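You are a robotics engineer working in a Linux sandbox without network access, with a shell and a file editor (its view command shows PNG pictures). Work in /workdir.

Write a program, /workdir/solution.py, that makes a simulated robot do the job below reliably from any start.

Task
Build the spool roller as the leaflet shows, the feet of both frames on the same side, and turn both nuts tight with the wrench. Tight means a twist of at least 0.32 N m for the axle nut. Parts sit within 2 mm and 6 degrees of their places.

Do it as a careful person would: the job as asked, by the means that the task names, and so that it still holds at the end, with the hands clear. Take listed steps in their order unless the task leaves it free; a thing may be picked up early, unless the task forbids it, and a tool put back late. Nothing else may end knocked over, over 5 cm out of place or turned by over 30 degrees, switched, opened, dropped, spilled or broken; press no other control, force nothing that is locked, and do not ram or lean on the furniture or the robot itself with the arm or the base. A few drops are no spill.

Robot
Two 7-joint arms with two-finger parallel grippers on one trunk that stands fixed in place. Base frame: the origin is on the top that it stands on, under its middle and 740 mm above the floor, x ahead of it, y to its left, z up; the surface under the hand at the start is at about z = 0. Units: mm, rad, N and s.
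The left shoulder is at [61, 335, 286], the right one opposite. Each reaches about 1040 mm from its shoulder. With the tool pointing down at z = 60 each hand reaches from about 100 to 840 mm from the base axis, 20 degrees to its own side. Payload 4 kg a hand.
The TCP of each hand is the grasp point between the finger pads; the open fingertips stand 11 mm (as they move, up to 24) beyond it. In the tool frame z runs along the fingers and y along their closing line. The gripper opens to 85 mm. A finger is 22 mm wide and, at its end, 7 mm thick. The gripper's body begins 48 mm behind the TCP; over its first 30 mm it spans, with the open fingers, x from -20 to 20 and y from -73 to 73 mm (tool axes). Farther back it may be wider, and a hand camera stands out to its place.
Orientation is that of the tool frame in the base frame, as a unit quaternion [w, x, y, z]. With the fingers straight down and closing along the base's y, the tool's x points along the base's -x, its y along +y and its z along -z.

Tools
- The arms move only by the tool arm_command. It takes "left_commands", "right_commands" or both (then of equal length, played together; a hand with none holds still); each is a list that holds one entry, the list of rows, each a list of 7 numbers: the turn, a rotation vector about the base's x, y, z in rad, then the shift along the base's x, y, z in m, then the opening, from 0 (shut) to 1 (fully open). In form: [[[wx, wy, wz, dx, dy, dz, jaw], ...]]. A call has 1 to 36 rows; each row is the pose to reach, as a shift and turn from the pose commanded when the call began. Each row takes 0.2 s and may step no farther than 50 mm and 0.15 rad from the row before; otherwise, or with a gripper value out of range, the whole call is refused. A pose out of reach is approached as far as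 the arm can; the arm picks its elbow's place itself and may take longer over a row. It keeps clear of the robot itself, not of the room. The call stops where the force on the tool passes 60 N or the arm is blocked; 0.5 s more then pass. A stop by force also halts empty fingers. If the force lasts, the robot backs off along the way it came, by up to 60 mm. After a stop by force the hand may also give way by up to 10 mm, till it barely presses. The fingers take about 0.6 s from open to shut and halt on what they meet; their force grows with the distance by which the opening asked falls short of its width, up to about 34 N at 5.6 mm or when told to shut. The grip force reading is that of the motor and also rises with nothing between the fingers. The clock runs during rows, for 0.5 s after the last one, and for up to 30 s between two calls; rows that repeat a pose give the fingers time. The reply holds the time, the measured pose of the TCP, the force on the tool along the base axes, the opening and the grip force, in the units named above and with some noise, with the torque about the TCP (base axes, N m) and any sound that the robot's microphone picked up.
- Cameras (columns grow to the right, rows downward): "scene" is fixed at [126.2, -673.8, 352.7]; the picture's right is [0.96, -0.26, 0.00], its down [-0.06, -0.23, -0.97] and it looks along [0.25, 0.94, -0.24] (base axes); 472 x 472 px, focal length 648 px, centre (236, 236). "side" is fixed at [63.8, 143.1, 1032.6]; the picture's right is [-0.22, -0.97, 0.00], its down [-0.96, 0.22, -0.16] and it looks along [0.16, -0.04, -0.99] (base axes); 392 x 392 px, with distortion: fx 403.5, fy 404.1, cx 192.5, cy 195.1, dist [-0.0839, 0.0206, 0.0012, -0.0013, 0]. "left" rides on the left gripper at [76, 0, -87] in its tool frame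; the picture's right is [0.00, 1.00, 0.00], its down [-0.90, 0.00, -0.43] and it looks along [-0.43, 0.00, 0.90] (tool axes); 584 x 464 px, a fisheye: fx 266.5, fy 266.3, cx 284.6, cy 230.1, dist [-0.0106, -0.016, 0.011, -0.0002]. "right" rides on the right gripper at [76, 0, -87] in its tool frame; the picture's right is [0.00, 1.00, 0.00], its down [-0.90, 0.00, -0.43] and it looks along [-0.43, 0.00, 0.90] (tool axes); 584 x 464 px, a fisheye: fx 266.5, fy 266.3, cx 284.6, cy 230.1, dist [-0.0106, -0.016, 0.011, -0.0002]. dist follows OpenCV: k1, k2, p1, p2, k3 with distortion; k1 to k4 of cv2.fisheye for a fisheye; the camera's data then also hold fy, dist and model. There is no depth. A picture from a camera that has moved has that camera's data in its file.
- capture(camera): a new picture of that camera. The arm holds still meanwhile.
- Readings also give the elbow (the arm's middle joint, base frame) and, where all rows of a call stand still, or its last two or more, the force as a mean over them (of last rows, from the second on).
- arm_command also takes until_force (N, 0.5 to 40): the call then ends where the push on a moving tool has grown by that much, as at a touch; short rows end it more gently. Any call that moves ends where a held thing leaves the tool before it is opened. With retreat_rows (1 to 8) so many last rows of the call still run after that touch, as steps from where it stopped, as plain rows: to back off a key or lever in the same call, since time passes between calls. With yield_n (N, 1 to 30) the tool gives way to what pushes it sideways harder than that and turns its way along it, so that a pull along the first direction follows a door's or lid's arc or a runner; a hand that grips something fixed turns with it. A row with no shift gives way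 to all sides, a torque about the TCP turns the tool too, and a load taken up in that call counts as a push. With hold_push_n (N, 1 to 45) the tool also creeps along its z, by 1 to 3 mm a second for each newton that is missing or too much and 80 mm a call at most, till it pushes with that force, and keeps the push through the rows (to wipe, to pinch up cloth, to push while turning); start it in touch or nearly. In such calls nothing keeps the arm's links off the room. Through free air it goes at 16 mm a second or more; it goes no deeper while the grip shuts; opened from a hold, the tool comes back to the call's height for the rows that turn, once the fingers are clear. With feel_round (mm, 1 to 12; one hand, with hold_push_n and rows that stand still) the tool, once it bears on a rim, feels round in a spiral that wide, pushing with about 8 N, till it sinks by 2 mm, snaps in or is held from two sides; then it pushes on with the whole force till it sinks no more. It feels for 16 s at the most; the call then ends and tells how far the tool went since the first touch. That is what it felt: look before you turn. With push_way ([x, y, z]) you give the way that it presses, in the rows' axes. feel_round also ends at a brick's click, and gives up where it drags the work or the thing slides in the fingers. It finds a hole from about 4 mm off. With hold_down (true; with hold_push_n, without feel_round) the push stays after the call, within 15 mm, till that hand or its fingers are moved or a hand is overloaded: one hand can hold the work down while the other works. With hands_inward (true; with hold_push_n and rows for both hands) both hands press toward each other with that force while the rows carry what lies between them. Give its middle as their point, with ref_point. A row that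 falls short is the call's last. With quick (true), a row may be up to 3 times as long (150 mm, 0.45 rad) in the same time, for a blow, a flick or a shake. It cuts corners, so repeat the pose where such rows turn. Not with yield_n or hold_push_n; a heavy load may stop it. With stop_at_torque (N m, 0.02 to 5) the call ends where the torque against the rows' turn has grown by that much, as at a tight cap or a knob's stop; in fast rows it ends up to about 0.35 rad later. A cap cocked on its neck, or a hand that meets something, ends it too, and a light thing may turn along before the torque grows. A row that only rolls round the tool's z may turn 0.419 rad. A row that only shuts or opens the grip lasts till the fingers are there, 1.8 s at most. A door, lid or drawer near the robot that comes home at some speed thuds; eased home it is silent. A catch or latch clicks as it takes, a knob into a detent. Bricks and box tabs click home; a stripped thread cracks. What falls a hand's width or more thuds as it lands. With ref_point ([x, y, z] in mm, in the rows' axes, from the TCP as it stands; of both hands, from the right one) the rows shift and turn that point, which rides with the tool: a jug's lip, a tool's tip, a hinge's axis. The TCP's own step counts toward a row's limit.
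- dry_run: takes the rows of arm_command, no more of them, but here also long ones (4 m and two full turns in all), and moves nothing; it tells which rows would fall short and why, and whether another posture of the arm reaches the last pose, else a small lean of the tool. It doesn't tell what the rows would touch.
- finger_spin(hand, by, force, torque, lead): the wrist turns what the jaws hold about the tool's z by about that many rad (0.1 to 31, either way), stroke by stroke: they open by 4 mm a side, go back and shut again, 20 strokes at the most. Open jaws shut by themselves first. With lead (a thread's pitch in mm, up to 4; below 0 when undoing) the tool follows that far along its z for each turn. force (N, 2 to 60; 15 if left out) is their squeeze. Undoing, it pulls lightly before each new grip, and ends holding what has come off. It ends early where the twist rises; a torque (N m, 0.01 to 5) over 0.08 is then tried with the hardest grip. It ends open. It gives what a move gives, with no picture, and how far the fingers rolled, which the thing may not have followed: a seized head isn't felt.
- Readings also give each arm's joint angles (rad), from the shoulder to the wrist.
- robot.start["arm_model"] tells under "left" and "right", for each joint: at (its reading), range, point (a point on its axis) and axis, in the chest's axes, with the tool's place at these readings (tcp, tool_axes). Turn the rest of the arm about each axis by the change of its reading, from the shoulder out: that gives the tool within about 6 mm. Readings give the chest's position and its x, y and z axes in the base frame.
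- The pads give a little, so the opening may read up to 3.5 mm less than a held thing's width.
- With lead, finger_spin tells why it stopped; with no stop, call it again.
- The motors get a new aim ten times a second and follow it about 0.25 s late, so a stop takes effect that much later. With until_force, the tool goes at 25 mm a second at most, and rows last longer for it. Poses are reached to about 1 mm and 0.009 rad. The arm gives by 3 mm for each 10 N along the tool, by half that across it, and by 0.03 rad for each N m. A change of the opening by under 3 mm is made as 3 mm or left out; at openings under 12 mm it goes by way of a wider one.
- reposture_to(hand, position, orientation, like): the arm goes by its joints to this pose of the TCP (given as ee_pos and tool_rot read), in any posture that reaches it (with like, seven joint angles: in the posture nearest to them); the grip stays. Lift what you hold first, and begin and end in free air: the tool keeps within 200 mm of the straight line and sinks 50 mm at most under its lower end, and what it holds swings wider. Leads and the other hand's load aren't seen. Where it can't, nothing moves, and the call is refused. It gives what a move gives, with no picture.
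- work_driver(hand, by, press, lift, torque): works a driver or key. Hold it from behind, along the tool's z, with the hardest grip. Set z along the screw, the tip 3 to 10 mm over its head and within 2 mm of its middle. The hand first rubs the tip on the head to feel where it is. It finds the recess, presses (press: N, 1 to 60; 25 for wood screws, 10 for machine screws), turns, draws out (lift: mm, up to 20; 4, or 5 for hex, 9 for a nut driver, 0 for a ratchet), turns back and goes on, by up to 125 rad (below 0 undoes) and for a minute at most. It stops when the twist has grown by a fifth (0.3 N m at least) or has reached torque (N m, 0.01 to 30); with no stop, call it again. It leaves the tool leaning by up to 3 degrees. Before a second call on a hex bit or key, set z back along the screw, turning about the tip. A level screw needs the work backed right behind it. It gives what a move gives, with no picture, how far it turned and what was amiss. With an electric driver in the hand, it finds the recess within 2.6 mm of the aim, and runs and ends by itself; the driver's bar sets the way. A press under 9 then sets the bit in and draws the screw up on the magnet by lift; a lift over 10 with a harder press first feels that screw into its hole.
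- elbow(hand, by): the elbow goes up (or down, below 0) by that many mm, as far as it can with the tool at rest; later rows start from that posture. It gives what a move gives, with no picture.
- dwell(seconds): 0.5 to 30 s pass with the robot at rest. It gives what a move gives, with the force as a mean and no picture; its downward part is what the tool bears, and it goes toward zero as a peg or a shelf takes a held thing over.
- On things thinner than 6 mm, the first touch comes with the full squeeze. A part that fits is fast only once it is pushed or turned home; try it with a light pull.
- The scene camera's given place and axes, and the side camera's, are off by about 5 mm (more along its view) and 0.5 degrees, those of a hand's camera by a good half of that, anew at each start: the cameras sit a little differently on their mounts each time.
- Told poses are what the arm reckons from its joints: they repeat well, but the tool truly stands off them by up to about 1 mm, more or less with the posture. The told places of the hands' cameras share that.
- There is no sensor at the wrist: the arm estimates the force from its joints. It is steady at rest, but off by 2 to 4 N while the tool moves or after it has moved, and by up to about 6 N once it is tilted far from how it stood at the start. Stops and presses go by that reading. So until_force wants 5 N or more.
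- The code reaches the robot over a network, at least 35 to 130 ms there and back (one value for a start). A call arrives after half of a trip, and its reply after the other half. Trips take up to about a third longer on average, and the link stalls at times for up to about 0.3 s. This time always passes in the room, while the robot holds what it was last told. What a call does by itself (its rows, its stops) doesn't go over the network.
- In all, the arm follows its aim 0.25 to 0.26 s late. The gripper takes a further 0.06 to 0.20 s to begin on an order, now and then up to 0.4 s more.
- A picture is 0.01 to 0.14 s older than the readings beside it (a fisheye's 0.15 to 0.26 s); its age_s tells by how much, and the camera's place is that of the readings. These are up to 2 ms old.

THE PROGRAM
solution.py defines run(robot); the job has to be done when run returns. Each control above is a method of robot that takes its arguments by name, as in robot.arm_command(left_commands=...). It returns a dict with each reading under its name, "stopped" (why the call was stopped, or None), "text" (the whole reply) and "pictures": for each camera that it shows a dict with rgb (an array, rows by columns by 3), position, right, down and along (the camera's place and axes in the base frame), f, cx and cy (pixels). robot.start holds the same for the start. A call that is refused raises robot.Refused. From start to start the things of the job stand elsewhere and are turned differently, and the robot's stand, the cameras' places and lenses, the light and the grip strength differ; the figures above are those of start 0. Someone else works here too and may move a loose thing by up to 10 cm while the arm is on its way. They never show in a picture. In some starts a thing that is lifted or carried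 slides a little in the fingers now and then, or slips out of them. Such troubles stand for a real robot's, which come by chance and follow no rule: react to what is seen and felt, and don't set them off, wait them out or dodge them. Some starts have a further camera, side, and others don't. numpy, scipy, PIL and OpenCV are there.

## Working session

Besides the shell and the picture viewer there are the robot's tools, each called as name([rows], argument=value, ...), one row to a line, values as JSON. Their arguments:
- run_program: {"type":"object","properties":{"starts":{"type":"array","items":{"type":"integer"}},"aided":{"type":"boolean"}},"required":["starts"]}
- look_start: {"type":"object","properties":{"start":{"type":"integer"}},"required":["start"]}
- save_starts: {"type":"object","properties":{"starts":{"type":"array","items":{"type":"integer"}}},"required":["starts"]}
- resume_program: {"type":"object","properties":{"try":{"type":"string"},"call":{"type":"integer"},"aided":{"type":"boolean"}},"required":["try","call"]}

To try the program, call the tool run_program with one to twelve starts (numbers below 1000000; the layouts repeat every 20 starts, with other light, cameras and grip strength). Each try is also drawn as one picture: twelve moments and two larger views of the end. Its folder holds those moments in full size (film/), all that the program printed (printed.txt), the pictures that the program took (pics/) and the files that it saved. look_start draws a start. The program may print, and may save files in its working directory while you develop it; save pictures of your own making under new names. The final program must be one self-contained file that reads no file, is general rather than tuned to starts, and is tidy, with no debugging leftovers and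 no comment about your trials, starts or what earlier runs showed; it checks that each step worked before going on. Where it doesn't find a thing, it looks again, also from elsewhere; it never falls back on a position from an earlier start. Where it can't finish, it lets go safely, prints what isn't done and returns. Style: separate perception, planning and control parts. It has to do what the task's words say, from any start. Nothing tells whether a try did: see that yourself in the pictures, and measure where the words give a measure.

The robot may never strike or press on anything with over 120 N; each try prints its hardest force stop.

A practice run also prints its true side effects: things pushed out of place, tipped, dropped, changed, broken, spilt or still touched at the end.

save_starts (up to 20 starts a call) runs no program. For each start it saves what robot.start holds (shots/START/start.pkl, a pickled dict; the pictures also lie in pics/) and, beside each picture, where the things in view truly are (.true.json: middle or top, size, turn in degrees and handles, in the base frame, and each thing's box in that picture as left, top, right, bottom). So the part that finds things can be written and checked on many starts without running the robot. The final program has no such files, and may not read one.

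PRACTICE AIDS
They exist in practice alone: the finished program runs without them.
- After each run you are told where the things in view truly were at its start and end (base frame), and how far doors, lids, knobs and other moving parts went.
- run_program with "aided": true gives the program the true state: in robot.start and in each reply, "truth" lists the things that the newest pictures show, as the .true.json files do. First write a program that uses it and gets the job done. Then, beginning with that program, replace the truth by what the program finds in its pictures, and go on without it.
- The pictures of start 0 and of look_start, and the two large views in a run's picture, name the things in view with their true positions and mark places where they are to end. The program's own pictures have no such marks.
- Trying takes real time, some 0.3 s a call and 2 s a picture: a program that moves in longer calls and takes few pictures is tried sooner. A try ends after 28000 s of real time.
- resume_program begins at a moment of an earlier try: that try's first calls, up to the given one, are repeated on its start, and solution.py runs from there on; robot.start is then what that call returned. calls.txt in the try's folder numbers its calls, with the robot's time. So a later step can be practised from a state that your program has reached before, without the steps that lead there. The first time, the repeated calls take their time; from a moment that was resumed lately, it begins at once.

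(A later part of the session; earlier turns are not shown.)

```bash
cd /workdir && cat src/b_perception.py
```

```text
# ======================================================================================
# Perception
# ======================================================================================

COLOURS = {
    "teal": lambda r, g, b: g - r - 0.7 * np.maximum(b - g, 0),
    "blue": lambda r, g, b: b - np.maximum(g, r),
    "orange": lambda r, g, b: r - 0.7 * g - 0.3 * b,
    "yellow": lambda r, g, b: np.minimum(r, g) - b - abs(r - g),
    "red": lambda r, g, b: r - g - 0.6 * np.maximum(g - b, 0),
    "wood": lambda r, g, b: 300 * (r - b) / (r + b + 30),
    "steel": lambda r, g, b: 300 * (b - r) / (r + b + 30),
    "light": lambda r, g, b: (r + g) / 2,
    "dark": lambda r, g, b: -(r + g + b) / 3,
    "dim red": lambda r, g, b: 2 * COLOURS["red"](r, g, b),
}
LEAST_LEVEL = {"yellow": 0.0, "red": 30.0}      # what a feature has to reach just inside an edge
SHADED = {SPACER: replace(SPACER, colour="dark"), BEARING: replace(BEARING, colour="dim red"),
          NUT: replace(NUT, colour="dark", seen=NUT.solid)}      # how parts look between the fingers
CLEAR_EDGE = 10.0       # fall of a colour feature per pixel that counts as a full edge
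FIELD_OF_VIEW = 60 * DEG


class Mount:
    """How a camera sits on its hand: place and axes (as rows) in the tool frame."""

    def __init__(self, picture, tcp, tool):
        self.told_axes = np.array([picture[k] for k in ("right", "down", "along")]) @ tool
        self.axes = self.told_axes
        self.place = (np.array(picture["position"]) - tcp) @ tool


class View:
    """A picture of a hand's fisheye camera, with the pose and opening of that hand."""

    def __init__(self, picture, tcp, width, mount):
        told = np.array([picture[k] for k in ("right", "down", "along")])
        self.tool = Rotation.from_matrix(told.T @ mount.told_axes).as_matrix()
        self.tcp, self.mount = np.array(tcp, float), mount
        self.rgb = np.asarray(picture["rgb"])
        self.focal = np.array([picture["f"], picture["fy"]])
        self.centre = np.array([picture["cx"], picture["cy"]])
        self.bend = np.r_[np.array(picture["dist"], float)[::-1], 1.0]
        fingers = Kind("fingers", "", [], [box(*ranges) for ranges in finger_boxes(width)])
        self.hand = [Body(fingers, self.tcp, self.tool)]
        self.features = {}

    @property
    def eye(self):
        return self.tcp + self.tool @ self.mount.place

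    @property
    def axes(self):
        return self.mount.axes @ self.tool.T

    def project(self, points):
        local = (points - self.eye) @ self.axes.T
        aside = np.maximum(np.hypot(local[..., 0], local[..., 1]), 1e-9)
        angle = np.arctan2(aside, local[..., 2])
        scale = angle * np.polyval(self.bend, np.minimum(angle, 1.5) ** 2) / aside
        return self.centre + self.focal * local[..., :2] * scale[..., None]

    def rays(self, pixels):
        flat = (pixels - self.centre) / self.focal
        angle = bent = np.linalg.norm(flat, axis=-1, keepdims=True)
        for _ in range(4):
            angle = bent / np.polyval(self.bend, angle ** 2)
        return np.concatenate([unit(flat) * np.sin(angle), np.cos(angle)], axis=-1) @ self.axes

    def on_level(self, pixels, z):
        rays = self.rays(pixels)
        return self.eye + rays * (z - self.eye[2]) / np.minimum(rays[..., 2:], -0.05)

    def shows(self, points, others=()):
        """Which points are in the picture and not hidden by the hand or by the other bodies."""
        pixels, rays = self.project(points), unit(points - self.eye)
        size = np.array(self.rgb.shape[1::-1])
        free = (rays @ self.axes[2] > np.cos(FIELD_OF_VIEW)) & np.all((pixels > 4) & (pixels < size - 5), axis=1)
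        distance = np.linalg.norm(points - self.eye, axis=1)
        for body in [*self.hand, *others]:
            corners = body.corners()
            middle = corners.mean(axis=0)
            near = free & (np.linalg.norm(np.cross(rays, middle - self.eye), axis=1)
                           < np.linalg.norm(corners - middle, axis=1).max())
            if near.any():
                free[near] = body.entry(self.eye, rays[near]) > distance[near] - 1.5
        return free

    def feature(self, colour):
        if colour not in self.features:
            smooth = cv2.GaussianBlur(self.rgb.astype(np.float32), (0, 0), 0.7)
            self.features[colour] = COLOURS[colour](*np.moveaxis(smooth, 2, 0))
        return self.features[colour]

    def sample(self, colour, pixels):
        return ndimage.map_coordinates(self.feature(colour), [pixels[..., 1], pixels[..., 0]], order=1, mode="nearest")


@dataclass
class Edges:
    """Silhouette points of a body, each with the edge that was found for it in a view."""
    view: View
    points: np.ndarray
    normals: np.ndarray
    found: np.ndarray
    strength: np.ndarray
    weight: np.ndarray
    shown: float

    def misses(self, body):
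        return np.sum((self.view.project(body.to_world(self.points)) - self.found) * self.normals, axis=1)


def find_edges(body, view, others, reach):
    """Looks across the body's visible silhouette for the fall of its colour, up to reach pixels off."""
    eye = body.to_local(view.eye)
    pixel = np.linalg.norm(eye) / view.focal[0]
    step = pixel * (8 if body.kind is BOARD else 2)
    contours = [(*prism.contour(eye, step), False) for prism in body.kind.seen]
    for rim in body.kind.holes:
        if unit(eye)[2] > 0.7:
            points, tangents, outward, side = rim.contour(eye, step)
            contours.append((points, tangents, -outward, side, True))
    points, tangents, outward, side = (np.concatenate([c[k] for c in contours]) for k in range(4))
    outside, inside = (body.to_world(points + off * pixel * outward) for off in (1.5, -1.5))
    keep = np.concatenate([np.full(len(c[0]), c[4]) for c in contours])
    keep |= np.isinf(body.entry(view.eye, unit(outside - view.eye), body.kind.seen))
    if body.kind.covers:
        for probe in (outside, body.to_world(points)):
            keep &= body.entry(view.eye, unit(probe - view.eye), body.kind.covers) > np.linalg.norm(probe - view.eye, axis=1)
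    whole = max(keep.sum(), 1)
    keep &= view.shows(np.vstack([outside, inside]), others).reshape(2, -1).all(axis=0)
    points = points[keep]
    pixels = view.project(body.to_world(points))
    along = unit(view.project(body.to_world(points + 0.1 * tangents[keep])) - pixels)
    normals = np.c_[along[:, 1], -along[:, 0]]
    normals *= np.sign(np.sum(normals * (view.project(outside[keep]) - pixels), axis=1))[:, None]

    steps = np.arange(-reach - 1, reach + 1.1, 0.5)
    profile = view.sample(body.kind.colour, pixels[:, None] + steps[:, None] * normals[:, None])
    fall, steps = profile[:, :-2] - profile[:, 2:], steps[1:-1]
    best = 1 + np.argmax((fall * np.exp(-0.5 * (steps / reach) ** 2))[:, 1:-1], axis=1)
    before, peak, after = (fall[np.arange(len(fall)), best + k] for k in (-1, 0, 1))
    shift = steps[best] + np.clip(0.25 * (after - before) / np.maximum(2 * peak - before - after, 1e-3), -0.5, 0.5)
    level = profile[np.arange(len(fall)), best - 1]
    strength = np.clip(peak / CLEAR_EDGE, 0, 1) * (level > LEAST_LEVEL.get(body.kind.colour, -np.inf))
    blurred = (side[keep] > 0.5 * pixel) & (side[keep] < 4 * pixel)     # two edges that run into one
    return Edges(view, points, normals, pixels + shift[:, None] * normals, strength,
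                 strength ** 2 * np.where(blurred, 0.15, 1), len(points) / whole)


def moved(body, change):
    return replace(body, place=body.place + change[:3], axes=turn(change[3:6]) @ body.axes)


def settle(misses_at, start, weights, reach):
    """Robust least squares for unknowns that are scaled to a plausible size of one about zero."""
    x = start.copy()
    for _ in range(3):
        misses = misses_at(x)
        slopes = np.array([(misses_at(x + step) - misses) / 1e-3 for step in np.eye(len(x)) * 1e-3]).T
        trust = weights / (1 + (3 * misses / reach) ** 2)
        x -= np.linalg.solve(slopes.T @ (trust[:, None] * slopes) + np.eye(len(x)), slopes.T @ (trust * misses) + x)
    return x


def fit(body, views, slack, others=(), reaches=(6, 3, 2), riders=()):
    """Moves a body till its silhouettes lie on the edges in the views, and scores the match from 0 to 1.

    slack tells how far it may plausibly shift along and turn about x, y and z. Riders move with it."""
    def group(trial):
        carrier = moved(body, trial * slack)
        return [carrier] + [rider.carried_by(carrier) for rider in riders]

    def misses_at(trial):
        there = group(trial)
        return np.concatenate([e.misses(there[k]) for k, e in edges])

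    x, slack = np.zeros(6), np.array(slack, float)
    for reach in reaches:
        members = group(x)
        edges = [(k, find_edges(member, view, [*others, *members[:k], *members[k + 1:]], reach))
                 for k, member in enumerate(members) for view in views]
        edges = [(k, e) for k, e in edges if len(e.points) >= 8]
        if not edges:
            return replace(body, score=0.0)
        x = settle(misses_at, x, np.concatenate([e.weight for _, e in edges]), reach)
    strength = np.concatenate([e.strength for _, e in edges])
    return replace(group(x)[0], score=np.mean(strength * np.exp(-0.5 * misses_at(x) ** 2)),
                   shown=max(e.shown for _, e in edges))


def calibrate(mount, views, bodies, others):
    """Corrects a camera's mount so that views from all round agree on where these level bodies lie."""
    place, axes = mount.place, mount.axes

    def apply(x):
        mount.place, mount.axes = place + 2 * x[:3], axes @ turn(0.3 * DEG * x[3:6])
        return [moved(body, [5 * dx, 5 * dy, 0, 0, 0, 0.02 * spin])
                for body, (dx, dy, spin, _) in zip(bodies, x[6:].reshape(-1, 4))]

    x = np.zeros(6 + 4 * len(bodies))
    for reach in (9, 5, 3, 2, 2):
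        edges = [(k, find_edges(body, view, others, reach)) for k, body in enumerate(apply(x)) for view in views]

        def misses_at(trial):
            there = apply(trial)
            return np.concatenate([e.misses(there[k]) + 0.3 * trial[9 + 4 * k] for k, e in edges])
        x = settle(misses_at, x, np.concatenate([e.weight for _, e in edges]), reach)
    return apply(x)


def patches(view, colour, board):
    """The pixels of each patch in which a colour stands out from its surroundings."""
    feature = view.feature(colour)
    if colour in ("yellow", "red", "steel"):
        around = cv2.medianBlur(np.clip(feature + 128, 0, 255).astype(np.uint8), 61) - 128.0
        if colour == "yellow":      # against the table, the board's wood is yellowish too
            around = np.maximum(around, ndimage.maximum_filter(around, 61) - 10)
        mask = feature - around > (np.maximum(-0.35 * around, 10) if colour == "steel" else 24)
    else:
        mask = feature / (view.rgb.max(axis=2) + 30.0) > {"orange": 0.42, "blue": 0.13, "teal": 0.08}[colour]
    if colour == "steel":
        mask[rows, columns] = beyond_board(board, view.on_level(np.c_[columns, rows], BOARD_TOP)) < -2
    bridge = np.ones((9, 9) if colour == "teal" else (3, 3))       # an axle may cross its frame
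    labels = cv2.connectedComponents(cv2.morphologyEx(mask.astype(np.uint8), cv2.MORPH_CLOSE, bridge))[1]
    groups = ndimage.value_indices(labels, ignore_value=0).values()
    return [np.c_[columns, rows].astype(float) for rows, columns in groups if len(rows) >= 10]


def lying_guesses(kind, middle, yaw=0.0):
    return [Body(kind, middle, turn_z(yaw + k * 45 * DEG) @ turn_y(90 * DEG)) for k in range(4)]


def guesses(kind, view, pixels, board):
    """The poses in which a part of this kind, on the board or on the table, could make this patch."""
    size = np.ptp(kind.corners, axis=0)
    face = np.mean([(prism.low + prism.high) / 2 for prism in kind.seen])
    floors = (BOARD_TOP, 0.0) if board else (BOARD_TOP,)
    for floor, lying in itertools.product(floors, (False, True) if kind in (SPACER, ROLLER) else (False,)):
        z = floor + (kind.width if lying else kind.height) / 2
        points = view.on_level(pixels, z + face)
        middle = at_height(points.mean(axis=0), z)
        if board and (beyond_board(board, middle) > 5 if floor else not -5 < beyond_board(board, middle) < 220):
            continue
        long = np.linalg.eigh(np.cov(points[:, :2].T))[1][:, 1]
        along, yaw = (points - middle)[:, :2] @ long, heading(long)
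        if not (0.7 if size[0] > 100 else 0.25) < np.ptp(along) / np.hypot(size[0], kind.height) < 1.6:
            continue
        if lying:
            yield from lying_guesses(kind, middle, yaw)
        elif kind is SPANNER:
            for inset in (-8, 1, 10, 19):
                yield Body(kind, middle + way(yaw) * (along.max() - inset), turn_z(yaw + JAW_ANGLE))
                yield Body(kind, middle + way(yaw) * (along.min() + inset), turn_z(yaw + JAW_ANGLE + np.pi))
        elif kind in (AXLE_FRAME, SIDE_FRAME):
            yield from (Body(kind, middle + turn_z(a) @ [0, 8, 0], turn_z(a)) for a in (yaw, yaw + np.pi))
        else:
            yield from (Body(kind, middle, turn_z(a * DEG)) for a in ((0, 20, 40) if kind is NUT else (0,)))


def slack_of(body, shift=4.0, lift=0.0):
    """How a part may differ from a guess: a lying roller may also rest aslant on an edge."""
    if body.kind is ROLLER and not body.upright:
        return shift, shift, 5 * lift, 0.1 * lift, 0.1 * lift, 0.2
    spins = not body.upright or body.kind not in (SPACER, BEARING, ROLLER)
    return shift, shift, lift, 0, 0, 0.2 * spins


def best_of(bodies):
    return max(bodies, key=lambda body: body.score, default=None)


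def spacer_attitude(spacer, views, board, others):
    """Refits a spacer as standing or as lying, by whether its dark bore shows from above."""
    view = max(views, key=lambda v: v.shows(spacer.place[None], others)[0] * unit(v.eye - spacer.place)[2])
    floor = floor_under(board, spacer.place)
    standing = Body(SPACER, at_height(spacer.place, floor + SPACER.height / 2), np.eye(3))
    face = fit(standing, [view], slack_of(standing, 2), others, (4, 2))
    rim, bore = (view.sample("light", view.project(face.place + circle(r, 12) + 4 * UP)) for r in (5.4, 2))
    on_peg = any(apart(board.to_world([x, y, 0]), face.place) < 4 for x, y, *_ in SPACER.holders)
    if on_peg or np.median(rim) - bore.mean() > 20:
        return fit(face, views, slack_of(face, 2), others, (3, 2))
    lying = lying_guesses(SPACER, at_height(face.place, floor + SPACER.width / 2))
    return best_of(fit(body, views, slack_of(body, 2), others, (4, 3, 2)) for body in lying)


def overlap(body, other):
    """Whether a body's middle lies in another one, or so close to it that both cannot be there."""
    local = other.to_local(body.place)
    return any(np.max(p.normals @ local - p.offsets) < 3.5 for p in other.kind.solid if p is not PLANK)


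def search(kind, views, board, others, least=0.55):
    """All parts of a kind that the views show apart from the other bodies, the best match first."""
    found = []
    for view in views:
        for pixels in patches(view, kind.colour, board):
            ray = view.rays(pixels.mean(axis=0, keepdims=True))
            if any(np.isfinite(body.entry(view.eye, ray)[0]) for body in [*found, *view.hand, *others]
                   if body.kind in (kind, view.hand[0].kind)):
                continue
            trials = [fit(body, [view], slack_of(body), others, (6, 3)) for body in guesses(kind, view, pixels, board)]
            trials = sorted((t for t in trials if t.score > 0.4), key=lambda t: -t.score)[:6]
            best = best_of(fit(t, views, slack_of(t, 2, 0.3), others, (3, 2)) for t in trials)
            if best and kind.colour == "steel" and (best.shown < 0.6 or np.linalg.norm(view.eye - best.place) > 375):
                continue        # grey things are easily mistaken from afar
            if best and best.score > least and not any(overlap(best, body) for body in others):
                found.append(spacer_attitude(best, views, board, others) if kind is SPACER else best)
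    found.sort(key=lambda body: -body.score)
    return [body for k, body in enumerate(found)
            if all(apart(body.place, better.place) > 0.8 * max(kind.width, 13) for better in found[:k])]


def board_under(frame, views, others):
    """The board, whose nest in the middle holds the axle frame."""
    guess = Body(BOARD, at_height(frame.place, BOARD_TOP / 2), turn_z(frame.yaw))
    return fit(guess, views, (5, 5, 0, 0, 0, 0.02), others)


@dataclass
class Slope:
    """A board that leans, as the leaflet does: its foot line and how it rises behind that."""
    foot: np.ndarray
    back: np.ndarray
    rise: float
    half_width: float

    def heights(self, points, top=290.0):
        depth = (points - self.foot) @ self.back
        inside = (abs((points - self.foot) @ np.cross(UP, self.back)) < self.half_width) & (depth < 1.3 * top / self.rise)
        return np.where(inside, np.clip(depth * self.rise, 0, top), 0)


def raised_points(views, board):
    """Marks that stand above the table beside the board, triangulated from pairs of views."""
    sift, points = cv2.SIFT_create(1500), [np.zeros((0, 3))]
    marks = [(view, *sift.detectAndCompute(cv2.cvtColor(view.rgb, cv2.COLOR_RGB2GRAY), None)) for view in views]
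    for (a, keys_a, looks_a), (b, keys_b, looks_b) in itertools.combinations(marks, 2):
        pairs = [m for m, n in cv2.BFMatcher().knnMatch(looks_a, looks_b, k=2) if m.distance < 0.8 * n.distance]
        if np.linalg.norm(a.eye - b.eye) < 50 or not pairs:
            continue
        from_a = a.rays(np.array([keys_a[m.queryIdx].pt for m in pairs]))
        from_b = b.rays(np.array([keys_b[m.trainIdx].pt for m in pairs]))
        across = np.cross(from_a, from_b)
        spread = np.maximum(np.linalg.norm(across, axis=1), 1e-6)
        distance = np.sum(np.cross(b.eye - a.eye, from_b) * across, axis=1) / spread ** 2
        good = (spread > 0.12) & (distance > 100) & (distance < 700) & (abs(across @ (b.eye - a.eye)) < 2 * spread)
        points.append(a.eye + from_a[good] * distance[good, None])
    points = np.vstack(points)
    return points[(points[:, 2] > 10) & (points[:, 2] < 300) & (beyond_board(board, points) > 15)]


def find_leaflet(views, board):
    """The leaflet's face, as the steep plane that holds most of the raised marks."""
    points, best = raised_points(views, board), np.zeros((0, 3))
    chance = np.random.default_rng(0)
    for _ in range(600 if len(points) > 10 else 0):
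        a, b, c = points[chance.choice(len(points), 3, replace=False)]
        normal = unit(np.cross(b - a, c - a))
        on = abs((points - a) @ normal) < 3
        if 0.2 < abs(normal[2]) < 0.85 and on.sum() > len(best):
            best = points[on]
    if len(best) < 25:
        return None
    middle = np.median(best, axis=0)
    best = best[np.linalg.norm(best - middle, axis=1) < 350]
    middle = best.mean(axis=0)
    normal = np.linalg.eigh(np.cov(best.T))[1][:, 0]
    normal *= np.sign(normal[2])
    back, rise = -unit(at_height(normal, 0)), np.hypot(*normal[:2]) / normal[2]
    side = np.cross(UP, back)
    left, right = np.percentile((best - middle) @ side, [1, 99])
    foot = at_height(middle, 0) - back * middle[2] / rise + side * (left + right) / 2
    return Slope(foot, back, rise, max(right - left, 420) / 2 + 45)


class Scene:
    """What is known of the table: board, axle frame, leaflet, the loose parts and those mounted."""

    def __init__(self):
        self.board = self.frame = self.leaflet = None
        self.loose = []
        self.mounted = []       # in the frame's own axes
        self.emptied = []       # holders whose part has been taken

    def bodies(self, without=None):
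        fixed = [self.board, self.frame] + [part.carried_by(self.frame) for part in self.mounted] if self.frame else []
        return [body for body in fixed + self.loose if body is not without]

    def parts(self, kind):
        return [body for body in self.loose if body.kind is kind]

    def due(self, kind):
        """How many parts of a kind are still to be used."""
        total = sum(len(places) for step, _, places in STEPS if step is kind) or 1
        return total - sum(part.kind is kind for part in self.mounted)

    def seat(self, kind, z, x):
        """A part as it would sit on the frame, in the frame's own axes."""
        return Body(kind, np.array([x, 0, z - BOARD_TOP - AXLE_FRAME.height / 2]), np.eye(3))

    def holder(self, kind, holder):
        x, y, z, yaw = holder
        return Body(kind, at_height(self.board.to_world([x, y, 0]), z), turn_z(self.board.yaw + yaw))

    def move_frame(self, frame):
        """Takes the frame to be there; the board and what lies on it go with it."""
        def along(body):
            return body.within(self.frame).carried_by(frame)
        for part in self.loose:
            if beyond_board(self.board, part.place) < 0:
                part.place, part.axes = along(part).place, along(part).axes
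        self.board, self.frame = along(self.board), frame

    def find_frame(self, views):
        """Finds the axle frame and the board under it anywhere in the views; tells whether that worked."""
        frames = [fit(guess, views, (2, 2, 0, 0, 0, 0.02), (), (3, 2), self.mounted)
                  for guess in search(AXLE_FRAME, views, None, [], 0.4)]
        frame = best_of(frames)
        board = board_under(frame, views, []) if frame and frame.score > 0.5 else None
        if board is None or board.score < 0.3:
            return False
        if self.frame:
            self.move_frame(frame)
        self.frame, self.board = frame, board
        return True

    def refit_board(self, view, others=()):
        board = fit(self.board, [view], (2, 2, 0, 0, 0, 0.01), [*self.bodies(without=self.board), *others])
        self.board = board if board.score > 0.5 else self.board

    def refit_frame(self, view, others=()):
        """Corrects the frame's place by a close view of it and of what it carries; tells whether it is still there."""
        self.refit_board(view, others)
        riders = [part for part in self.mounted if part.kind is not NUT]
        frame = fit(replace(self.frame, axes=self.board.axes), [view], (2, 2, 0, 0, 0, 0.008), [*self.loose, *others],
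                    riders=riders)
        self.frame = frame if frame.score > 0.45 else self.frame
        return frame.score > 0.45

    def find_parts(self, kind, views):
        """Looks for missing parts of a kind, on their holders and elsewhere."""
        for holder in kind.holders:
            guess = self.holder(kind, holder)
            if holder not in self.emptied and all(apart(guess.place, part.place) > 8 for part in self.parts(kind)):
                part = fit(guess, views, slack_of(guess, 2), self.bodies(), (3, 2))
                self.loose += [part] if part.score > 0.45 and apart(part.place, guess.place) < 4 else []
        missing = self.due(kind) - len(self.parts(kind))
        if missing > 0:
            self.loose += self.search(kind, views, self.bodies())[:missing]

    def search(self, kind, views, others):
        found = search(kind, views, self.board, others)
        return [part for part in found if self.leaflet is None or self.leaflet.heights(part.place) < 25]

    def look_again(self, part, view):
        """Refits a loose part to a fresh view, or finds where it has gone; None if the view does not show it."""
        self.refit_board(view)
        others = self.bodies(without=part)
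        seen = fit(part, [view], slack_of(part, 3), others)
        if part.kind is SPACER and (min(part.score, seen.score) < 0.35 or apart(seen.place, part.place) > 2.5):
            seen = spacer_attitude(seen, [view], self.board, others)
        if seen.score < (0.35 if part.kind in (SPACER, SPANNER) else 0.45):
            seen = min(self.search(part.kind, [view], others), key=lambda body: apart(body.place, part.place), default=None)
        self.loose = [body for body in self.loose if body is not part] + ([seen] if seen else [])
        return seen

    def follow_rollers(self, view):
        """Standing rollers are tall enough to be in the hand's way: notes one that is no longer where it was."""
        known = self.parts(ROLLER)
        for new in self.search(ROLLER, [view], self.bodies()) if known else ():
            scores = [fit(old, [view], slack_of(old, 2), self.bodies(without=old)).score for old in known]
            gone = [old for old, score in zip(known, scores) if score < 0.4 and apart(old.place, new.place) < 130]
            if gone and new.score > 0.7:
                gone[0].place, gone[0].axes = new.place, new.axes

    def in_hand(self, held, view):
        """Where in the tool frame a held part is seen to be. Of a small one only a slide along the fingers shows well."""
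        hand, long = view.hand[0], held.kind is SIDE_FRAME
        part = replace(held, kind=SHADED.get(held.kind, held.kind)).carried_by(hand)
        slack = (2, 2, 2, 0, 0, 0.02) if long else (0.3, 0.3, 2, 0, 0, 0)
        seen = best_of(fit(replace(part, place=part.place + by * hand.axes[:, 2]), [view], slack, self.bodies(), (4, 2))
                       for by in (0, -4, 4, -8, 8, 12)).within(hand)
        slide = seen.place[2] - held.place[2] - 0.5
        if seen.score < 0.45 or not (long or abs(slide) > 1.5):
            return held
        return seen if long else replace(held, place=held.place + slide * UP)

    def height_over(self, seat, view):
        """How far above its seat a part sits on the axle; None if the view shows none there."""
        part, others = seat.carried_by(self.frame), self.bodies()
        rises = np.arange(0, AXLE_TIP + part.kind.height / 2 - part.place[2], 5)
        best = best_of(fit(replace(part, place=part.place + rise * UP), [view], (0.15, 0.15, 3, 0, 0, 0), others, (3, 2))
                       for rise in rises)
        return best.place[2] - part.place[2] if best.score > 0.45 else None

    def take(self, part):
        self.loose.remove(part)
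        self.emptied += [h for h in part.kind.holders if apart(self.holder(part.kind, h).place, part.place) < 5]
```

```bash
cd /workdir && cat src/c_planning.py
```

```text
# ======================================================================================
# Planning
# ======================================================================================

TRAVEL_FLOOR = AXLE_TIP + 14        # between two places the hand and its load stay above this
LOOK_FLOOR = 96.0                   # the fingertips' height for a look at a part: above a standing roller
LOWEST_OVER_AXLE = AXLE_TIP - 42    # the TCP's height at which an axle between the fingers nears the palm
ROW_SHIFT, ROW_TURN = 45.0, 0.13
YAWS = np.arange(24) * 15 * DEG
LEANS = np.array([0, 8, -8, 16, -16, 24, -24]) * DEG
PAD_OFFSETS = (0, 4, -4, 7, -7)
WOUND_UP, UNWOUND = 325 * DEG, 25 * DEG      # the hand's roll at either end of a stroke on a nut
FLAT = 60 * DEG                     # from one flat of a nut to the next
JAW_CLEAR = 17.0                    # drawn back so far, the spanner's jaw is clear of the nut
CAMERA_PLACE = np.array([76.0, 0.0, -87.0])


@dataclass(eq=False)
class Pose:
    """A pose of the tool: fingers down and turned by yaw. A tilt leans the hand toward that yaw, camera on top."""
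    place: np.ndarray
    yaw: float
    tilt: float = 0.0

    @cached_property
    def axes(self):
        return turn_z(self.yaw) @ turn_y(self.tilt) @ np.diag([-1.0, 1.0, -1.0])

    @staticmethod
    def of(place, axes):
        return Pose(place, heading(axes[:, 1]) - np.pi / 2, np.arctan2(axes[2, 0], -axes[2, 2]))

    @staticmethod
    def putting(local, point, yaw, tilt=0.0):
        """The pose that brings a point of the tool frame to a point of the base frame."""
        return Pose(point - Pose(point, yaw, tilt).axes @ local, yaw, tilt)

    def to_world(self, points):
        return np.asarray(points, float) @ self.axes.T + self.place

    def lowest(self, points):
        return self.to_world(points)[:, 2].min()

    def shifted(self, by):
        return replace(self, place=self.place + by)

    def at(self, z):
        return replace(self, place=at_height(self.place, z))

    def turned(self, angle, pivot):
        return Pose(pivot + turn_z(angle) @ (self.place - pivot), self.yaw + angle, self.tilt)


def line(start, goal, step=ROW_SHIFT):
    """Poses, one for each row, on the straight way to the goal."""
    shift, spin, lean = goal.place - start.place, wrap(goal.yaw - start.yaw), goal.tilt - start.tilt
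    count = int(max(np.linalg.norm(shift) / step, np.hypot(spin, lean) / ROW_TURN)) + 1
    return [Pose(start.place + s * shift, start.yaw + s * spin, start.tilt + s * lean)
            for s in np.arange(1, count + 1) / count]


class Limb:
    """What one arm can reach with its elbow up."""

    # Least and greatest value, and the distance from them at which the strain begins.
    LIMITS = np.array([(262, 722, 45),                  # from the shoulder to the wrist
                       (0.25, 1.9, 0.2),                # the wrist's bend
                       (-2.6, 2.6, 0.6),                # the forearm's twist
                       (20 * DEG, 340 * DEG, 0.2),      # the hand's roll
                       (240, np.inf, 20),               # from the shoulder to the wrist, seen from above
                       (55, np.inf, 50)])               # how far the wrist is ahead of the shoulder

    def __init__(self, model, chest):
        shoulder, elbow, wrist = np.array(model["point"])[[1, 3, 5]]
        self.shoulder = shoulder + chest
        self.upper, self.fore, self.hand = np.linalg.norm(np.diff([shoulder, elbow, wrist, model["tcp"]], axis=0), axis=1)

    def span(self, pose):
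        return pose.place - self.hand * pose.axes[:, 2] - self.shoulder

    def posture(self, pose):
        span, (_, closing, fingers) = self.span(pose), pose.axes.T
        length, side = np.linalg.norm(span), unit(np.cross(UP, span))
        drop = np.arccos(np.clip((self.fore ** 2 + length ** 2 - self.upper ** 2) / (2 * self.fore * length), -1, 1))
        forearm = turn(side * drop) @ unit(span)
        hinge = unit(np.cross(forearm, fingers))
        return np.array([length, np.arccos(np.clip(forearm @ fingers, -1, 1)),
                         np.arctan2(np.cross(side, hinge) @ forearm, side @ hinge),
                         np.arctan2(np.cross(closing, hinge) @ fingers, closing @ hinge) % (2 * np.pi),
                         np.hypot(*span[:2]), span[0]])

    def roll(self, pose):
        return self.posture(pose)[3]

    def strain(self, pose):
        """Zero well inside the limits, one at a limit and infinite beyond."""
        spare = np.min((self.posture(pose)[:, None] - self.LIMITS[:, :2]) * [1, -1], axis=1) / self.LIMITS[:, 2]
        return np.sum(np.maximum(1 - spare, 0) ** 2) if spare.min() >= 0 else np.inf

    def swing(self, start, roll, goal):
        """Poses on the way to the goal that takes the wrist round the shoulder and keeps the roll in its range."""
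        ends = []
        for pose, near in ((start, roll), (goal, self.roll(goal))):
            span = self.span(pose)
            bearing = heading(span)
            ends.append([np.hypot(*span[:2]), bearing, pose.place[2], near + wrap(pose.yaw - bearing - near), pose.tilt])

        def between(share):
            radius, bearing, z, spin, tilt = np.array([1 - share, share]) @ ends
            wrist = self.shoulder + radius * way(bearing)
            return Pose.putting([0, 0, -self.hand], wrist, bearing + spin, tilt).at(z)

        samples = [between(share) for share in np.linspace(0, 1, 9)]
        rows = max(max(np.linalg.norm(b.place - a.place) / ROW_SHIFT, np.hypot(b.yaw - a.yaw, b.tilt - a.tilt) / ROW_TURN)
                   for a, b in zip(samples, samples[1:]))
        return [between(share) for share in np.linspace(0, 1, int(8 * rows) + 2)]

    def rest(self):
        """High and out to its own side, clear of the other arm."""
        bearing = np.sign(self.shoulder[1]) * 35 * DEG
        return Pose(at_height(self.shoulder + 330 * way(bearing), 520), bearing + np.pi)


def skin(boxes, step):
    """Points all over the faces of boxes."""
    points = []
    for ranges in boxes:
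        grid = np.stack(np.meshgrid(*(np.linspace(a, b, int((b - a) / step) + 2) for a, b in ranges)), axis=-1)
        outer = np.ones(grid.shape[:3], bool)
        outer[1:-1, 1:-1, 1:-1] = False
        points.append(grid[outer])
    return np.vstack(points)


@lru_cache(maxsize=64)
def hand_points(width, opening):
    """The fingers as they sweep from one opening to the other, and the bulk behind: links, cameras and wrist."""
    boxes = finger_boxes(width, opening)
    behind = [((30, 100), (-25, 25), (-125, -65)), ((30, 72), (-47, 47), (-175, -138)), ((-50, 44), (-44, 44), (-320, -80))]
    return skin(boxes[:4], 3), np.vstack([skin(boxes[4:], 8), skin(behind, 12)])


class Relief:
    """The height of all that stands on the table, on a grid of 1 mm round the board."""

    SIZE = 1100

    def __init__(self, scene, pillars, without=None, axle=None):
        self.origin = np.round(scene.board.place[:2]) - self.SIZE // 2
        self.points = np.dstack([np.moveaxis(np.indices((self.SIZE,) * 2), 0, 2) + self.origin, np.zeros((self.SIZE,) * 2)])
        self.heights = scene.leaflet.heights(self.points) if scene.leaflet else np.zeros((self.SIZE,) * 2)
        for body in scene.bodies(without):
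            for prism in body.kind.solid:
                self.raise_to(body, prism)
        for middle, radius, height in [*pillars, *([(axle, 19, 0)] if axle is not None else [])]:
            cv2.circle(self.heights, [int(k) for k in self.cells(middle)[::-1]], radius, height, -1)
        self.widened = {}
        self.unseen = np.clip(beyond_board(scene.board, self.points) - 120, 0, 150)      # room for other things

    def cells(self, points):
        return np.clip(np.round(points[..., :2] - self.origin).astype(int), 0, self.SIZE - 1)

    def raise_to(self, body, prism, far=1e6):
        corners = body.to_world(prism.corners)
        low, high = self.cells(corners.min(axis=0)), self.cells(corners.max(axis=0)) + 1
        window = self.heights[low[0]:high[0], low[1]:high[1]]
        eye = at_height(corners.mean(axis=0), far)
        rays = unit(self.points[low[0]:high[0], low[1]:high[1]].reshape(-1, 3) - eye)
        np.maximum(window, (far + body.entry(eye, rays, [prism]) * rays[:, 2]).reshape(window.shape), out=window)

    def lift(self, points, margin):
        """How far the points must rise to clear all that lies within a margin of them."""
        if margin not in self.widened:
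            kernel = cv2.getStructuringElement(cv2.MORPH_ELLIPSE, (2 * margin + 1,) * 2)
            heights = np.maximum(self.heights, self.unseen) if margin > 4 else self.heights
            self.widened[margin] = cv2.dilate(heights.astype(np.float32), kernel)
        return np.max(self.widened[margin][tuple(self.cells(points).T)] - points[:, 2])

    def room(self, pose, width, opening, rise=0.0):
        """A cost for how narrow it is for the hand, and the pose raised by what it needs, up to rise."""
        fingers, bulk = (pose.to_world(points) for points in hand_points(round(width), round(opening)))
        if self.lift(bulk, 6) < -3:
            for margin, cost in ((4, 0), (2, 0.4), (1, 1.5), (0, 4)):
                lift = max(self.lift(fingers, margin) + 1.3, 0)
                if lift <= rise:
                    return cost + 0.3 * lift, pose.shifted(lift * UP)
        return np.inf, pose

    def free_spots(self, radius):
        """Points of the board with at least so much level room round them, each with that room."""
        level = (abs(self.heights - BOARD_TOP) < 0.5).astype(np.uint8)
        room = cv2.distanceTransform(level, cv2.DIST_L2, 5)[::15, ::15]
        return list(zip(self.points[::15, ::15][room >= radius] + BOARD_TOP * UP, room[room >= radius]))


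@dataclass
class Hold:
    """Where the fingers may take a part: a point of it that lies so deep between them, and the hand's choices."""
    point: np.ndarray
    depth: float
    width: float
    yaws: np.ndarray
    tilts: np.ndarray = field(default_factory=lambda: LEANS)
    offsets: tuple = (0,)
    firm: bool = True       # whether the part keeps its attitude as the fingers shut


def holds(part):
    kind, both_ways = part.kind, np.array([0, np.pi])
    if not part.upright:
        along = heading(part.axes[:, 2]) + both_ways
        if kind is ROLLER:
            return [Hold(part.place, 12, 30, along, np.arange(-60, 61, 6) * DEG),
                    Hold(part.place, 10, kind.height, along + np.pi / 2),
                    *(Hold(part.to_world([0, 0, z]), 12, 30, along, np.arange(-54, 55, 6) * DEG) for z in (-16, 16))]
        return [Hold(part.place, 5, kind.width, along, offsets=(*PAD_OFFSETS, 9, -9)),
                Hold(part.place, 5, kind.height, along + np.pi / 2, offsets=(*PAD_OFFSETS, 9, -9)),
                *(Hold(part.place, 5, kind.width * np.cos(aslant) + kind.height * abs(np.sin(aslant)), along + aslant,
                       offsets=PAD_OFFSETS, firm=False) for aslant in np.array([-68, -45, -22, 22, 45, 68]) * DEG)]
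    if kind is SPANNER:
        return [Hold(part.to_world([*on_handle([92, 0]), 0]), 9, kind.width, part.yaw - JAW_ANGLE + both_ways)]
    if kind is SIDE_FRAME:
        return [Hold(part.to_world([0, -5, 4]), 6.5, kind.width, part.yaw + both_ways)]
    top = part.place + kind.height / 2 * UP
    if kind is ROLLER:
        return [Hold(top, 20, kind.width, YAWS)]
    return [Hold(top, 6, kind.width, part.yaw + YAWS[::4] if kind is NUT else YAWS, offsets=PAD_OFFSETS)]


def opening_for(width):
    return min(8 + 1.12 * width, 85.0)


def release_tilt(held, tilt):
    """The hand's tilt at which a part, taken at the given tilt, is best let go, and whether it will stand then."""
    sideways, along = held.axes[[0, 2], 2]
    standing = np.arctan2(-sideways, along)
    standing = wrap(standing - 40 * DEG, np.pi) + 40 * DEG
    reached = np.clip(standing, -45 * DEG, 62 * DEG)
    low_corner = held.kind is SPACER and held.place[0] < 1       # there it nearly touches the board when let go
    tips_over = (36 if low_corner else 3) * DEG
    hangs = Pose(np.zeros(3), 0, reached).to_world(held.place - 12 * UP)[2] < 10
    stands = abs(held.axes[1, 2]) < 0.3 and abs(standing - reached) < tips_over and hangs
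    return (reached, True) if stands else (tilt, False)


@dataclass
class Grasp:
    arm: object
    pose: Pose
    width: float
    held: Body          # the part in the tool frame
    direct: bool        # whether it can go on to its seat from this grasp
    stands: bool        # whether it can be put down upright
    cost: float


class Planner:
    """Chooses arms, poses and ways that are in reach and clear of what the scene holds."""

    def __init__(self, scene, arms):
        self.scene, self.arms = scene, arms
        self.pillars = [(np.zeros(2), 58, 2000)] + [(arm.limb.shoulder, 52, 2000) for arm in arms]
        self.shunned = []       # poses at which something went wrong

    def relief(self, without=None, axle=None):
        return Relief(self.scene, self.pillars, without, axle)

    def effort(self, arm, pose, rise=0.0):
        """What it costs this arm to get to a pose, and from there up by so much."""
        cost = arm.limb.strain(pose) + arm.limb.strain(pose.shifted(rise * UP))
        if np.isinf(cost):
            return cost
        cost += sum(3 for bad in self.shunned if apart(bad.place, pose.place) < 30 and abs(wrap(bad.yaw - pose.yaw)) < 0.7)
        return cost + 0.2 * abs(arm.limb.roll(pose) - arm.roll) + 1.5 * arm.resting + 1.5 * (not arm.calibrated)

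    @staticmethod
    def cheapest(options, what, place=None):
        """The choice of least cost among tuples that begin with their cost."""
        cost, *choice = min(options, key=lambda option: option[0], default=(np.inf,))
        if np.isinf(cost):
            raise NoRoom(what, place)
        return choice

    def route(self, arm, goal, opening):
        """Poses from where the arm is up to a safe height, across, and down to the goal."""
        load = [arm.held.corners() + 6 * UP * (arm.held.kind is ROLLER)] if arm.held else []       # a roller may sink
        points = np.vstack([*hand_points(round(opening), round(opening)), *load])
        relief, frame = self.relief(), self.scene.frame.place
        hubs = [Pose(frame, heading(frame - arm.limb.shoulder) + roll) for roll in (arm.roll, arm.limb.roll(goal))]
        for stops in ([arm.pose, goal], [arm.pose, *hubs, goal]):
            z = max(max(relief.lift(pose.to_world(points), 6) + 12, TRAVEL_FLOOR - pose.lowest(points))
                    for pose in self.swings(arm, [stop.at(0) for stop in stops])[1:])
            if z < 500:
                across = self.swings(arm, [stop.at(max(z, stop.place[2])) for stop in stops])
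                up = line(arm.pose, across[0]) + across[:1] if z > arm.place[2] + 3 else []
                down = across[-1:] + line(across[-1], goal, 30) if z > goal.place[2] + 3 else [goal]
                return up + across[1:] + down
        raise Trouble("found no way past the robot's own body")

    @staticmethod
    def swings(arm, stops):
        poses = [stops[0]]
        for k, stop in enumerate(stops[1:]):
            poses += arm.limb.swing(poses[-1], arm.limb.roll(poses[-1]) if k else arm.roll, stop)[1:]
        return poses

    def lookout(self, arms, eye, yaw=None):
        """An arm and a pose that bring its camera to a point, or as near to it as is in reach."""
        relief, options = self.relief(), []
        for arm, facing, nearer in itertools.product(arms, YAWS, (0, 40, -40, 80, -80, 130, -130, 200)):
            pose = Pose.putting(CAMERA_PLACE, eye - nearer * unit(at_height(eye - arm.limb.shoulder, 0)), facing)
            cost = self.effort(arm, pose) + abs(nearer) / 30 + (0 if yaw is None else 1.5 * abs(wrap(facing - yaw)))
            if cost < np.inf:
                options.append((cost + relief.room(pose, 0, 85)[0], arm, pose))
        return self.cheapest(options, "look there")

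    def over(self, grasp):
        """A pose straight above a grasp from which to look at the part."""
        fingers = hand_points(round(grasp.width), round(opening_for(grasp.width)))[0]
        return grasp.pose.shifted(max(LOOK_FLOOR - grasp.pose.lowest(fingers), 45) * UP)

    def grasps(self, part, relief):
        for hold, arm in itertools.product(holds(part), self.arms):
            for yaw, tilt in itertools.product(hold.yaws, hold.tilts):
                pad = np.array([0, 0, finger_reach(hold.width) - hold.depth])
                effort = self.effort(arm, Pose.putting(pad, hold.point, yaw, tilt), TRAVEL_FLOOR - BOARD_TOP)
                for offset in hold.offsets if effort < np.inf else ():
                    pose = Pose.putting(pad + [offset, 0, 0], hold.point, yaw, tilt)
                    narrow, pose = relief.room(pose, hold.width, opening_for(hold.width), 2.5)
                    if narrow < np.inf:
                        aside = apart(hold.point, part.place) * (part.kind is ROLLER)
                        yield self.rate(arm, pose, hold.width, part, offset, effort + narrow + aside / 8 + 3 * (not hold.firm))

    def grasp(self, part, seat=None):
        """The best grasp for a part: one that takes it to its seat, else one that takes it to a better place."""
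        grasps = sorted(self.grasps(part, self.relief(without=part)), key=lambda grasp: grasp.cost)
        bare = seat and self.relief(without=part, axle=seat.place)
        for grasp in grasps[:60]:
            if not (seat and grasp.direct) or min(cost for cost, _ in self.seatings(grasp, seat, bare)) < np.inf:
                return grasp
        raise NoRoom(f"take the {part.kind.name}", (seat if grasps else part).place)

    @staticmethod
    def rate(arm, pose, width, part, offset, cost):
        held = part.within(pose)
        tilt, stands = release_tilt(held, pose.tilt)
        direct = part.upright and (part.kind is not NUT or (pose.tilt == 0 and offset == 0))
        if part.kind is ROLLER and stands and not part.upright:
            cost += 3 * abs(abs(pose.tilt) - 50 * DEG)
        else:
            cost += 6 * abs(pose.tilt) + 0.12 * abs(offset + 7 * (stands and not part.upright))
        if part.kind is SPANNER:
            cost += 25 * abs(pose.tilt) + (held.place[0] < 0)       # best with the jaw on the camera's side
        return Grasp(arm, pose, width, held, direct, stands, cost + (0 if direct else 5 if stands else 10))

    def seatings(self, grasp, seat, relief):
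        """Poses that have the held part on its seat, or as low over it as the palm allows, with their costs."""
        held, tilt, opening = grasp.held, grasp.pose.tilt, opening_for(grasp.width)
        fixed_yaw = seat.yaw - held.carried_by(Pose(seat.place, 0, tilt)).yaw
        for yaw in {SIDE_FRAME: [fixed_yaw], SPANNER: fixed_yaw + YAWS[::4]}.get(held.kind, YAWS):
            pose = Pose.putting(held.place, seat.place, yaw, tilt)
            pose = pose.at(max(pose.place[2], LOWEST_OVER_AXLE))
            cost = self.effort(grasp.arm, pose, TRAVEL_FLOOR - pose.lowest(held.corners()))
            if cost < np.inf:
                cost += relief.room(pose, grasp.width, opening, 3)[0] + self.next_step_cost(grasp, pose, seat, relief)
            yield cost, pose

    def next_step_cost(self, grasp, pose, seat, relief):
        """A nut needs a long first stroke, the spanner room to turn."""
        limb, kind = grasp.arm.limb, grasp.held.kind
        if kind is NUT:
            return abs(limb.roll(pose) - WOUND_UP)
        if kind is SPANNER:
            outline = grasp.held.to_world(np.c_[on_handle([(x, 0) for x in range(-30, 130, 4)]), np.zeros(40)])
            swept = [pose.turned(-angle, seat.place) for angle in np.linspace(-0.1, FLAT + 0.2, 7)]
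            return max(np.inf if relief.lift(p.to_world(outline), 18) > 0
                       else limb.strain(p) + relief.room(p, grasp.width, grasp.width + 16)[0] for p in swept)
        return 0.0

    def seating(self, grasp, seat):
        options = self.seatings(grasp, seat, self.relief(axle=seat.place))
        return self.cheapest(options, f"bring the {grasp.held.kind.name} to its place", seat.place)[0]

    def set_downs(self, grasp, tilt, stands, relief):
        """Poses at this tilt that have the held part just over a free spot of the board, the best first."""
        arm, held = grasp.arm, grasp.held
        size = np.linalg.norm(held.kind.corners[:, :2] if stands else held.kind.corners, axis=1).max()
        fingers = hand_points(round(grasp.width), round(opening_for(grasp.width)))[0]
        level = Pose(np.zeros(3), 0, tilt)
        bottom = min(level.lowest(held.corners()), level.lowest(fingers) - 1.5)
        spots = [(-min(room, size + 45) / 10 + abs(apart(spot, arm.limb.shoulder) - 480) / 150
                  + max(190 - apart(spot, self.scene.frame.place), 0) / 30 * (held.kind is ROLLER), spot)
                 for spot, room in relief.free_spots(min(size + 8, 42))]
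        options = []
        for (cost, spot), yaw in itertools.product(sorted(spots, key=lambda s: s[0])[:60], YAWS):
            pose = Pose.putting(held.place, spot, yaw, tilt).at(BOARD_TOP - bottom)
            cost += self.effort(arm, pose, TRAVEL_FLOOR - BOARD_TOP)
            if cost < np.inf and relief.lift(pose.to_world(held.corners()), 4) < 1:
                options.append((cost + relief.room(pose, grasp.width, opening_for(grasp.width), 1)[0], pose))
        return [pose for cost, pose in sorted(options, key=lambda option: option[0]) if cost < np.inf]

    def laying_down(self, grasp):
        """A pose in which to let the held part go, upright if that can be, and how the part will rest there."""
        held, relief = replace(grasp.held, score=0.0), self.relief()
        tilt, stands = release_tilt(held, grasp.pose.tilt)
        if held.kind in (SPANNER, SIDE_FRAME):      # these go back on their rests
            part = self.scene.holder(held.kind, held.kind.holders[0])
            yaw = part.yaw - held.carried_by(Pose(part.place, 0, grasp.pose.tilt)).yaw
            pose = Pose.putting(held.place, part.place, yaw, grasp.pose.tilt)
            if self.effort(grasp.arm, pose, TRAVEL_FLOOR - BOARD_TOP) < np.inf and relief.lift(part.corners(), 2) < 5:
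                return pose, part
        for pose in self.set_downs(grasp, tilt, True, relief) if stands else ():
            part = held.carried_by(pose)
            return pose, Body(held.kind, at_height(part.place, BOARD_TOP + held.kind.height / 2), turn_z(part.yaw))
        poses = self.set_downs(grasp, grasp.pose.tilt, False, relief)
        if not poses:
            raise NoRoom(f"put the {held.kind.name} down", None)
        pose = next((pose for pose in poses[:150] if self.can_stand_up(held.carried_by(pose), relief)), poses[0])
        return pose, held.carried_by(pose)

    def can_stand_up(self, part, relief):
        """Whether a lying part can be taken so that it stands when it is put down, even if it rolls a little."""
        rolled = (replace(part, place=part.place + aside * np.cross(UP, part.axes[:, 2])) for aside in (0, -8, 8))
        return all(any(grasp.stands and grasp.cost < 12 for grasp in self.grasps(body, relief)) for body in rolled)

    def at_axle(self, point, opening, tilt, cost_of):
        """An arm and a pose in which the fingertips, astride an axle, are at this point of it."""
        relief, options = self.relief(axle=point), []
        edge = np.array([-11.0 * (tilt > 0), 0, finger_reach(opening)])
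        for arm, yaw in itertools.product(self.arms, YAWS):
            pose = Pose.putting(edge, point, yaw, tilt)
            cost = self.effort(arm, pose, TRAVEL_FLOOR - point[2])
            if cost < np.inf:
                options.append((cost + cost_of(arm, pose) + relief.room(pose, opening, opening + 12)[0], arm, pose))
        return self.cheapest(options, "reach the part on the axle", point)

    def pushing(self, point, opening, tilt):
        """Under load the arm yields along its reach: the pads should lie that way."""
        return self.at_axle(point, opening, tilt, lambda arm, pose: abs(np.sin(pose.yaw - heading(point - arm.limb.shoulder))))

    def spinning(self, point):
        """At a nut the wrist needs room to roll both ways."""
        return self.at_axle(point, NUT.width, 0, lambda arm, pose: 3 * abs(arm.limb.roll(pose) - WOUND_UP + 1.5 * FLAT))

    def pinching(self, point, width, yaw):
        """The fingers close along the line that they would at this yaw."""
        return self.at_axle(point, width, 0, lambda arm, pose: 10 * abs(np.sin(pose.yaw - yaw)))
```

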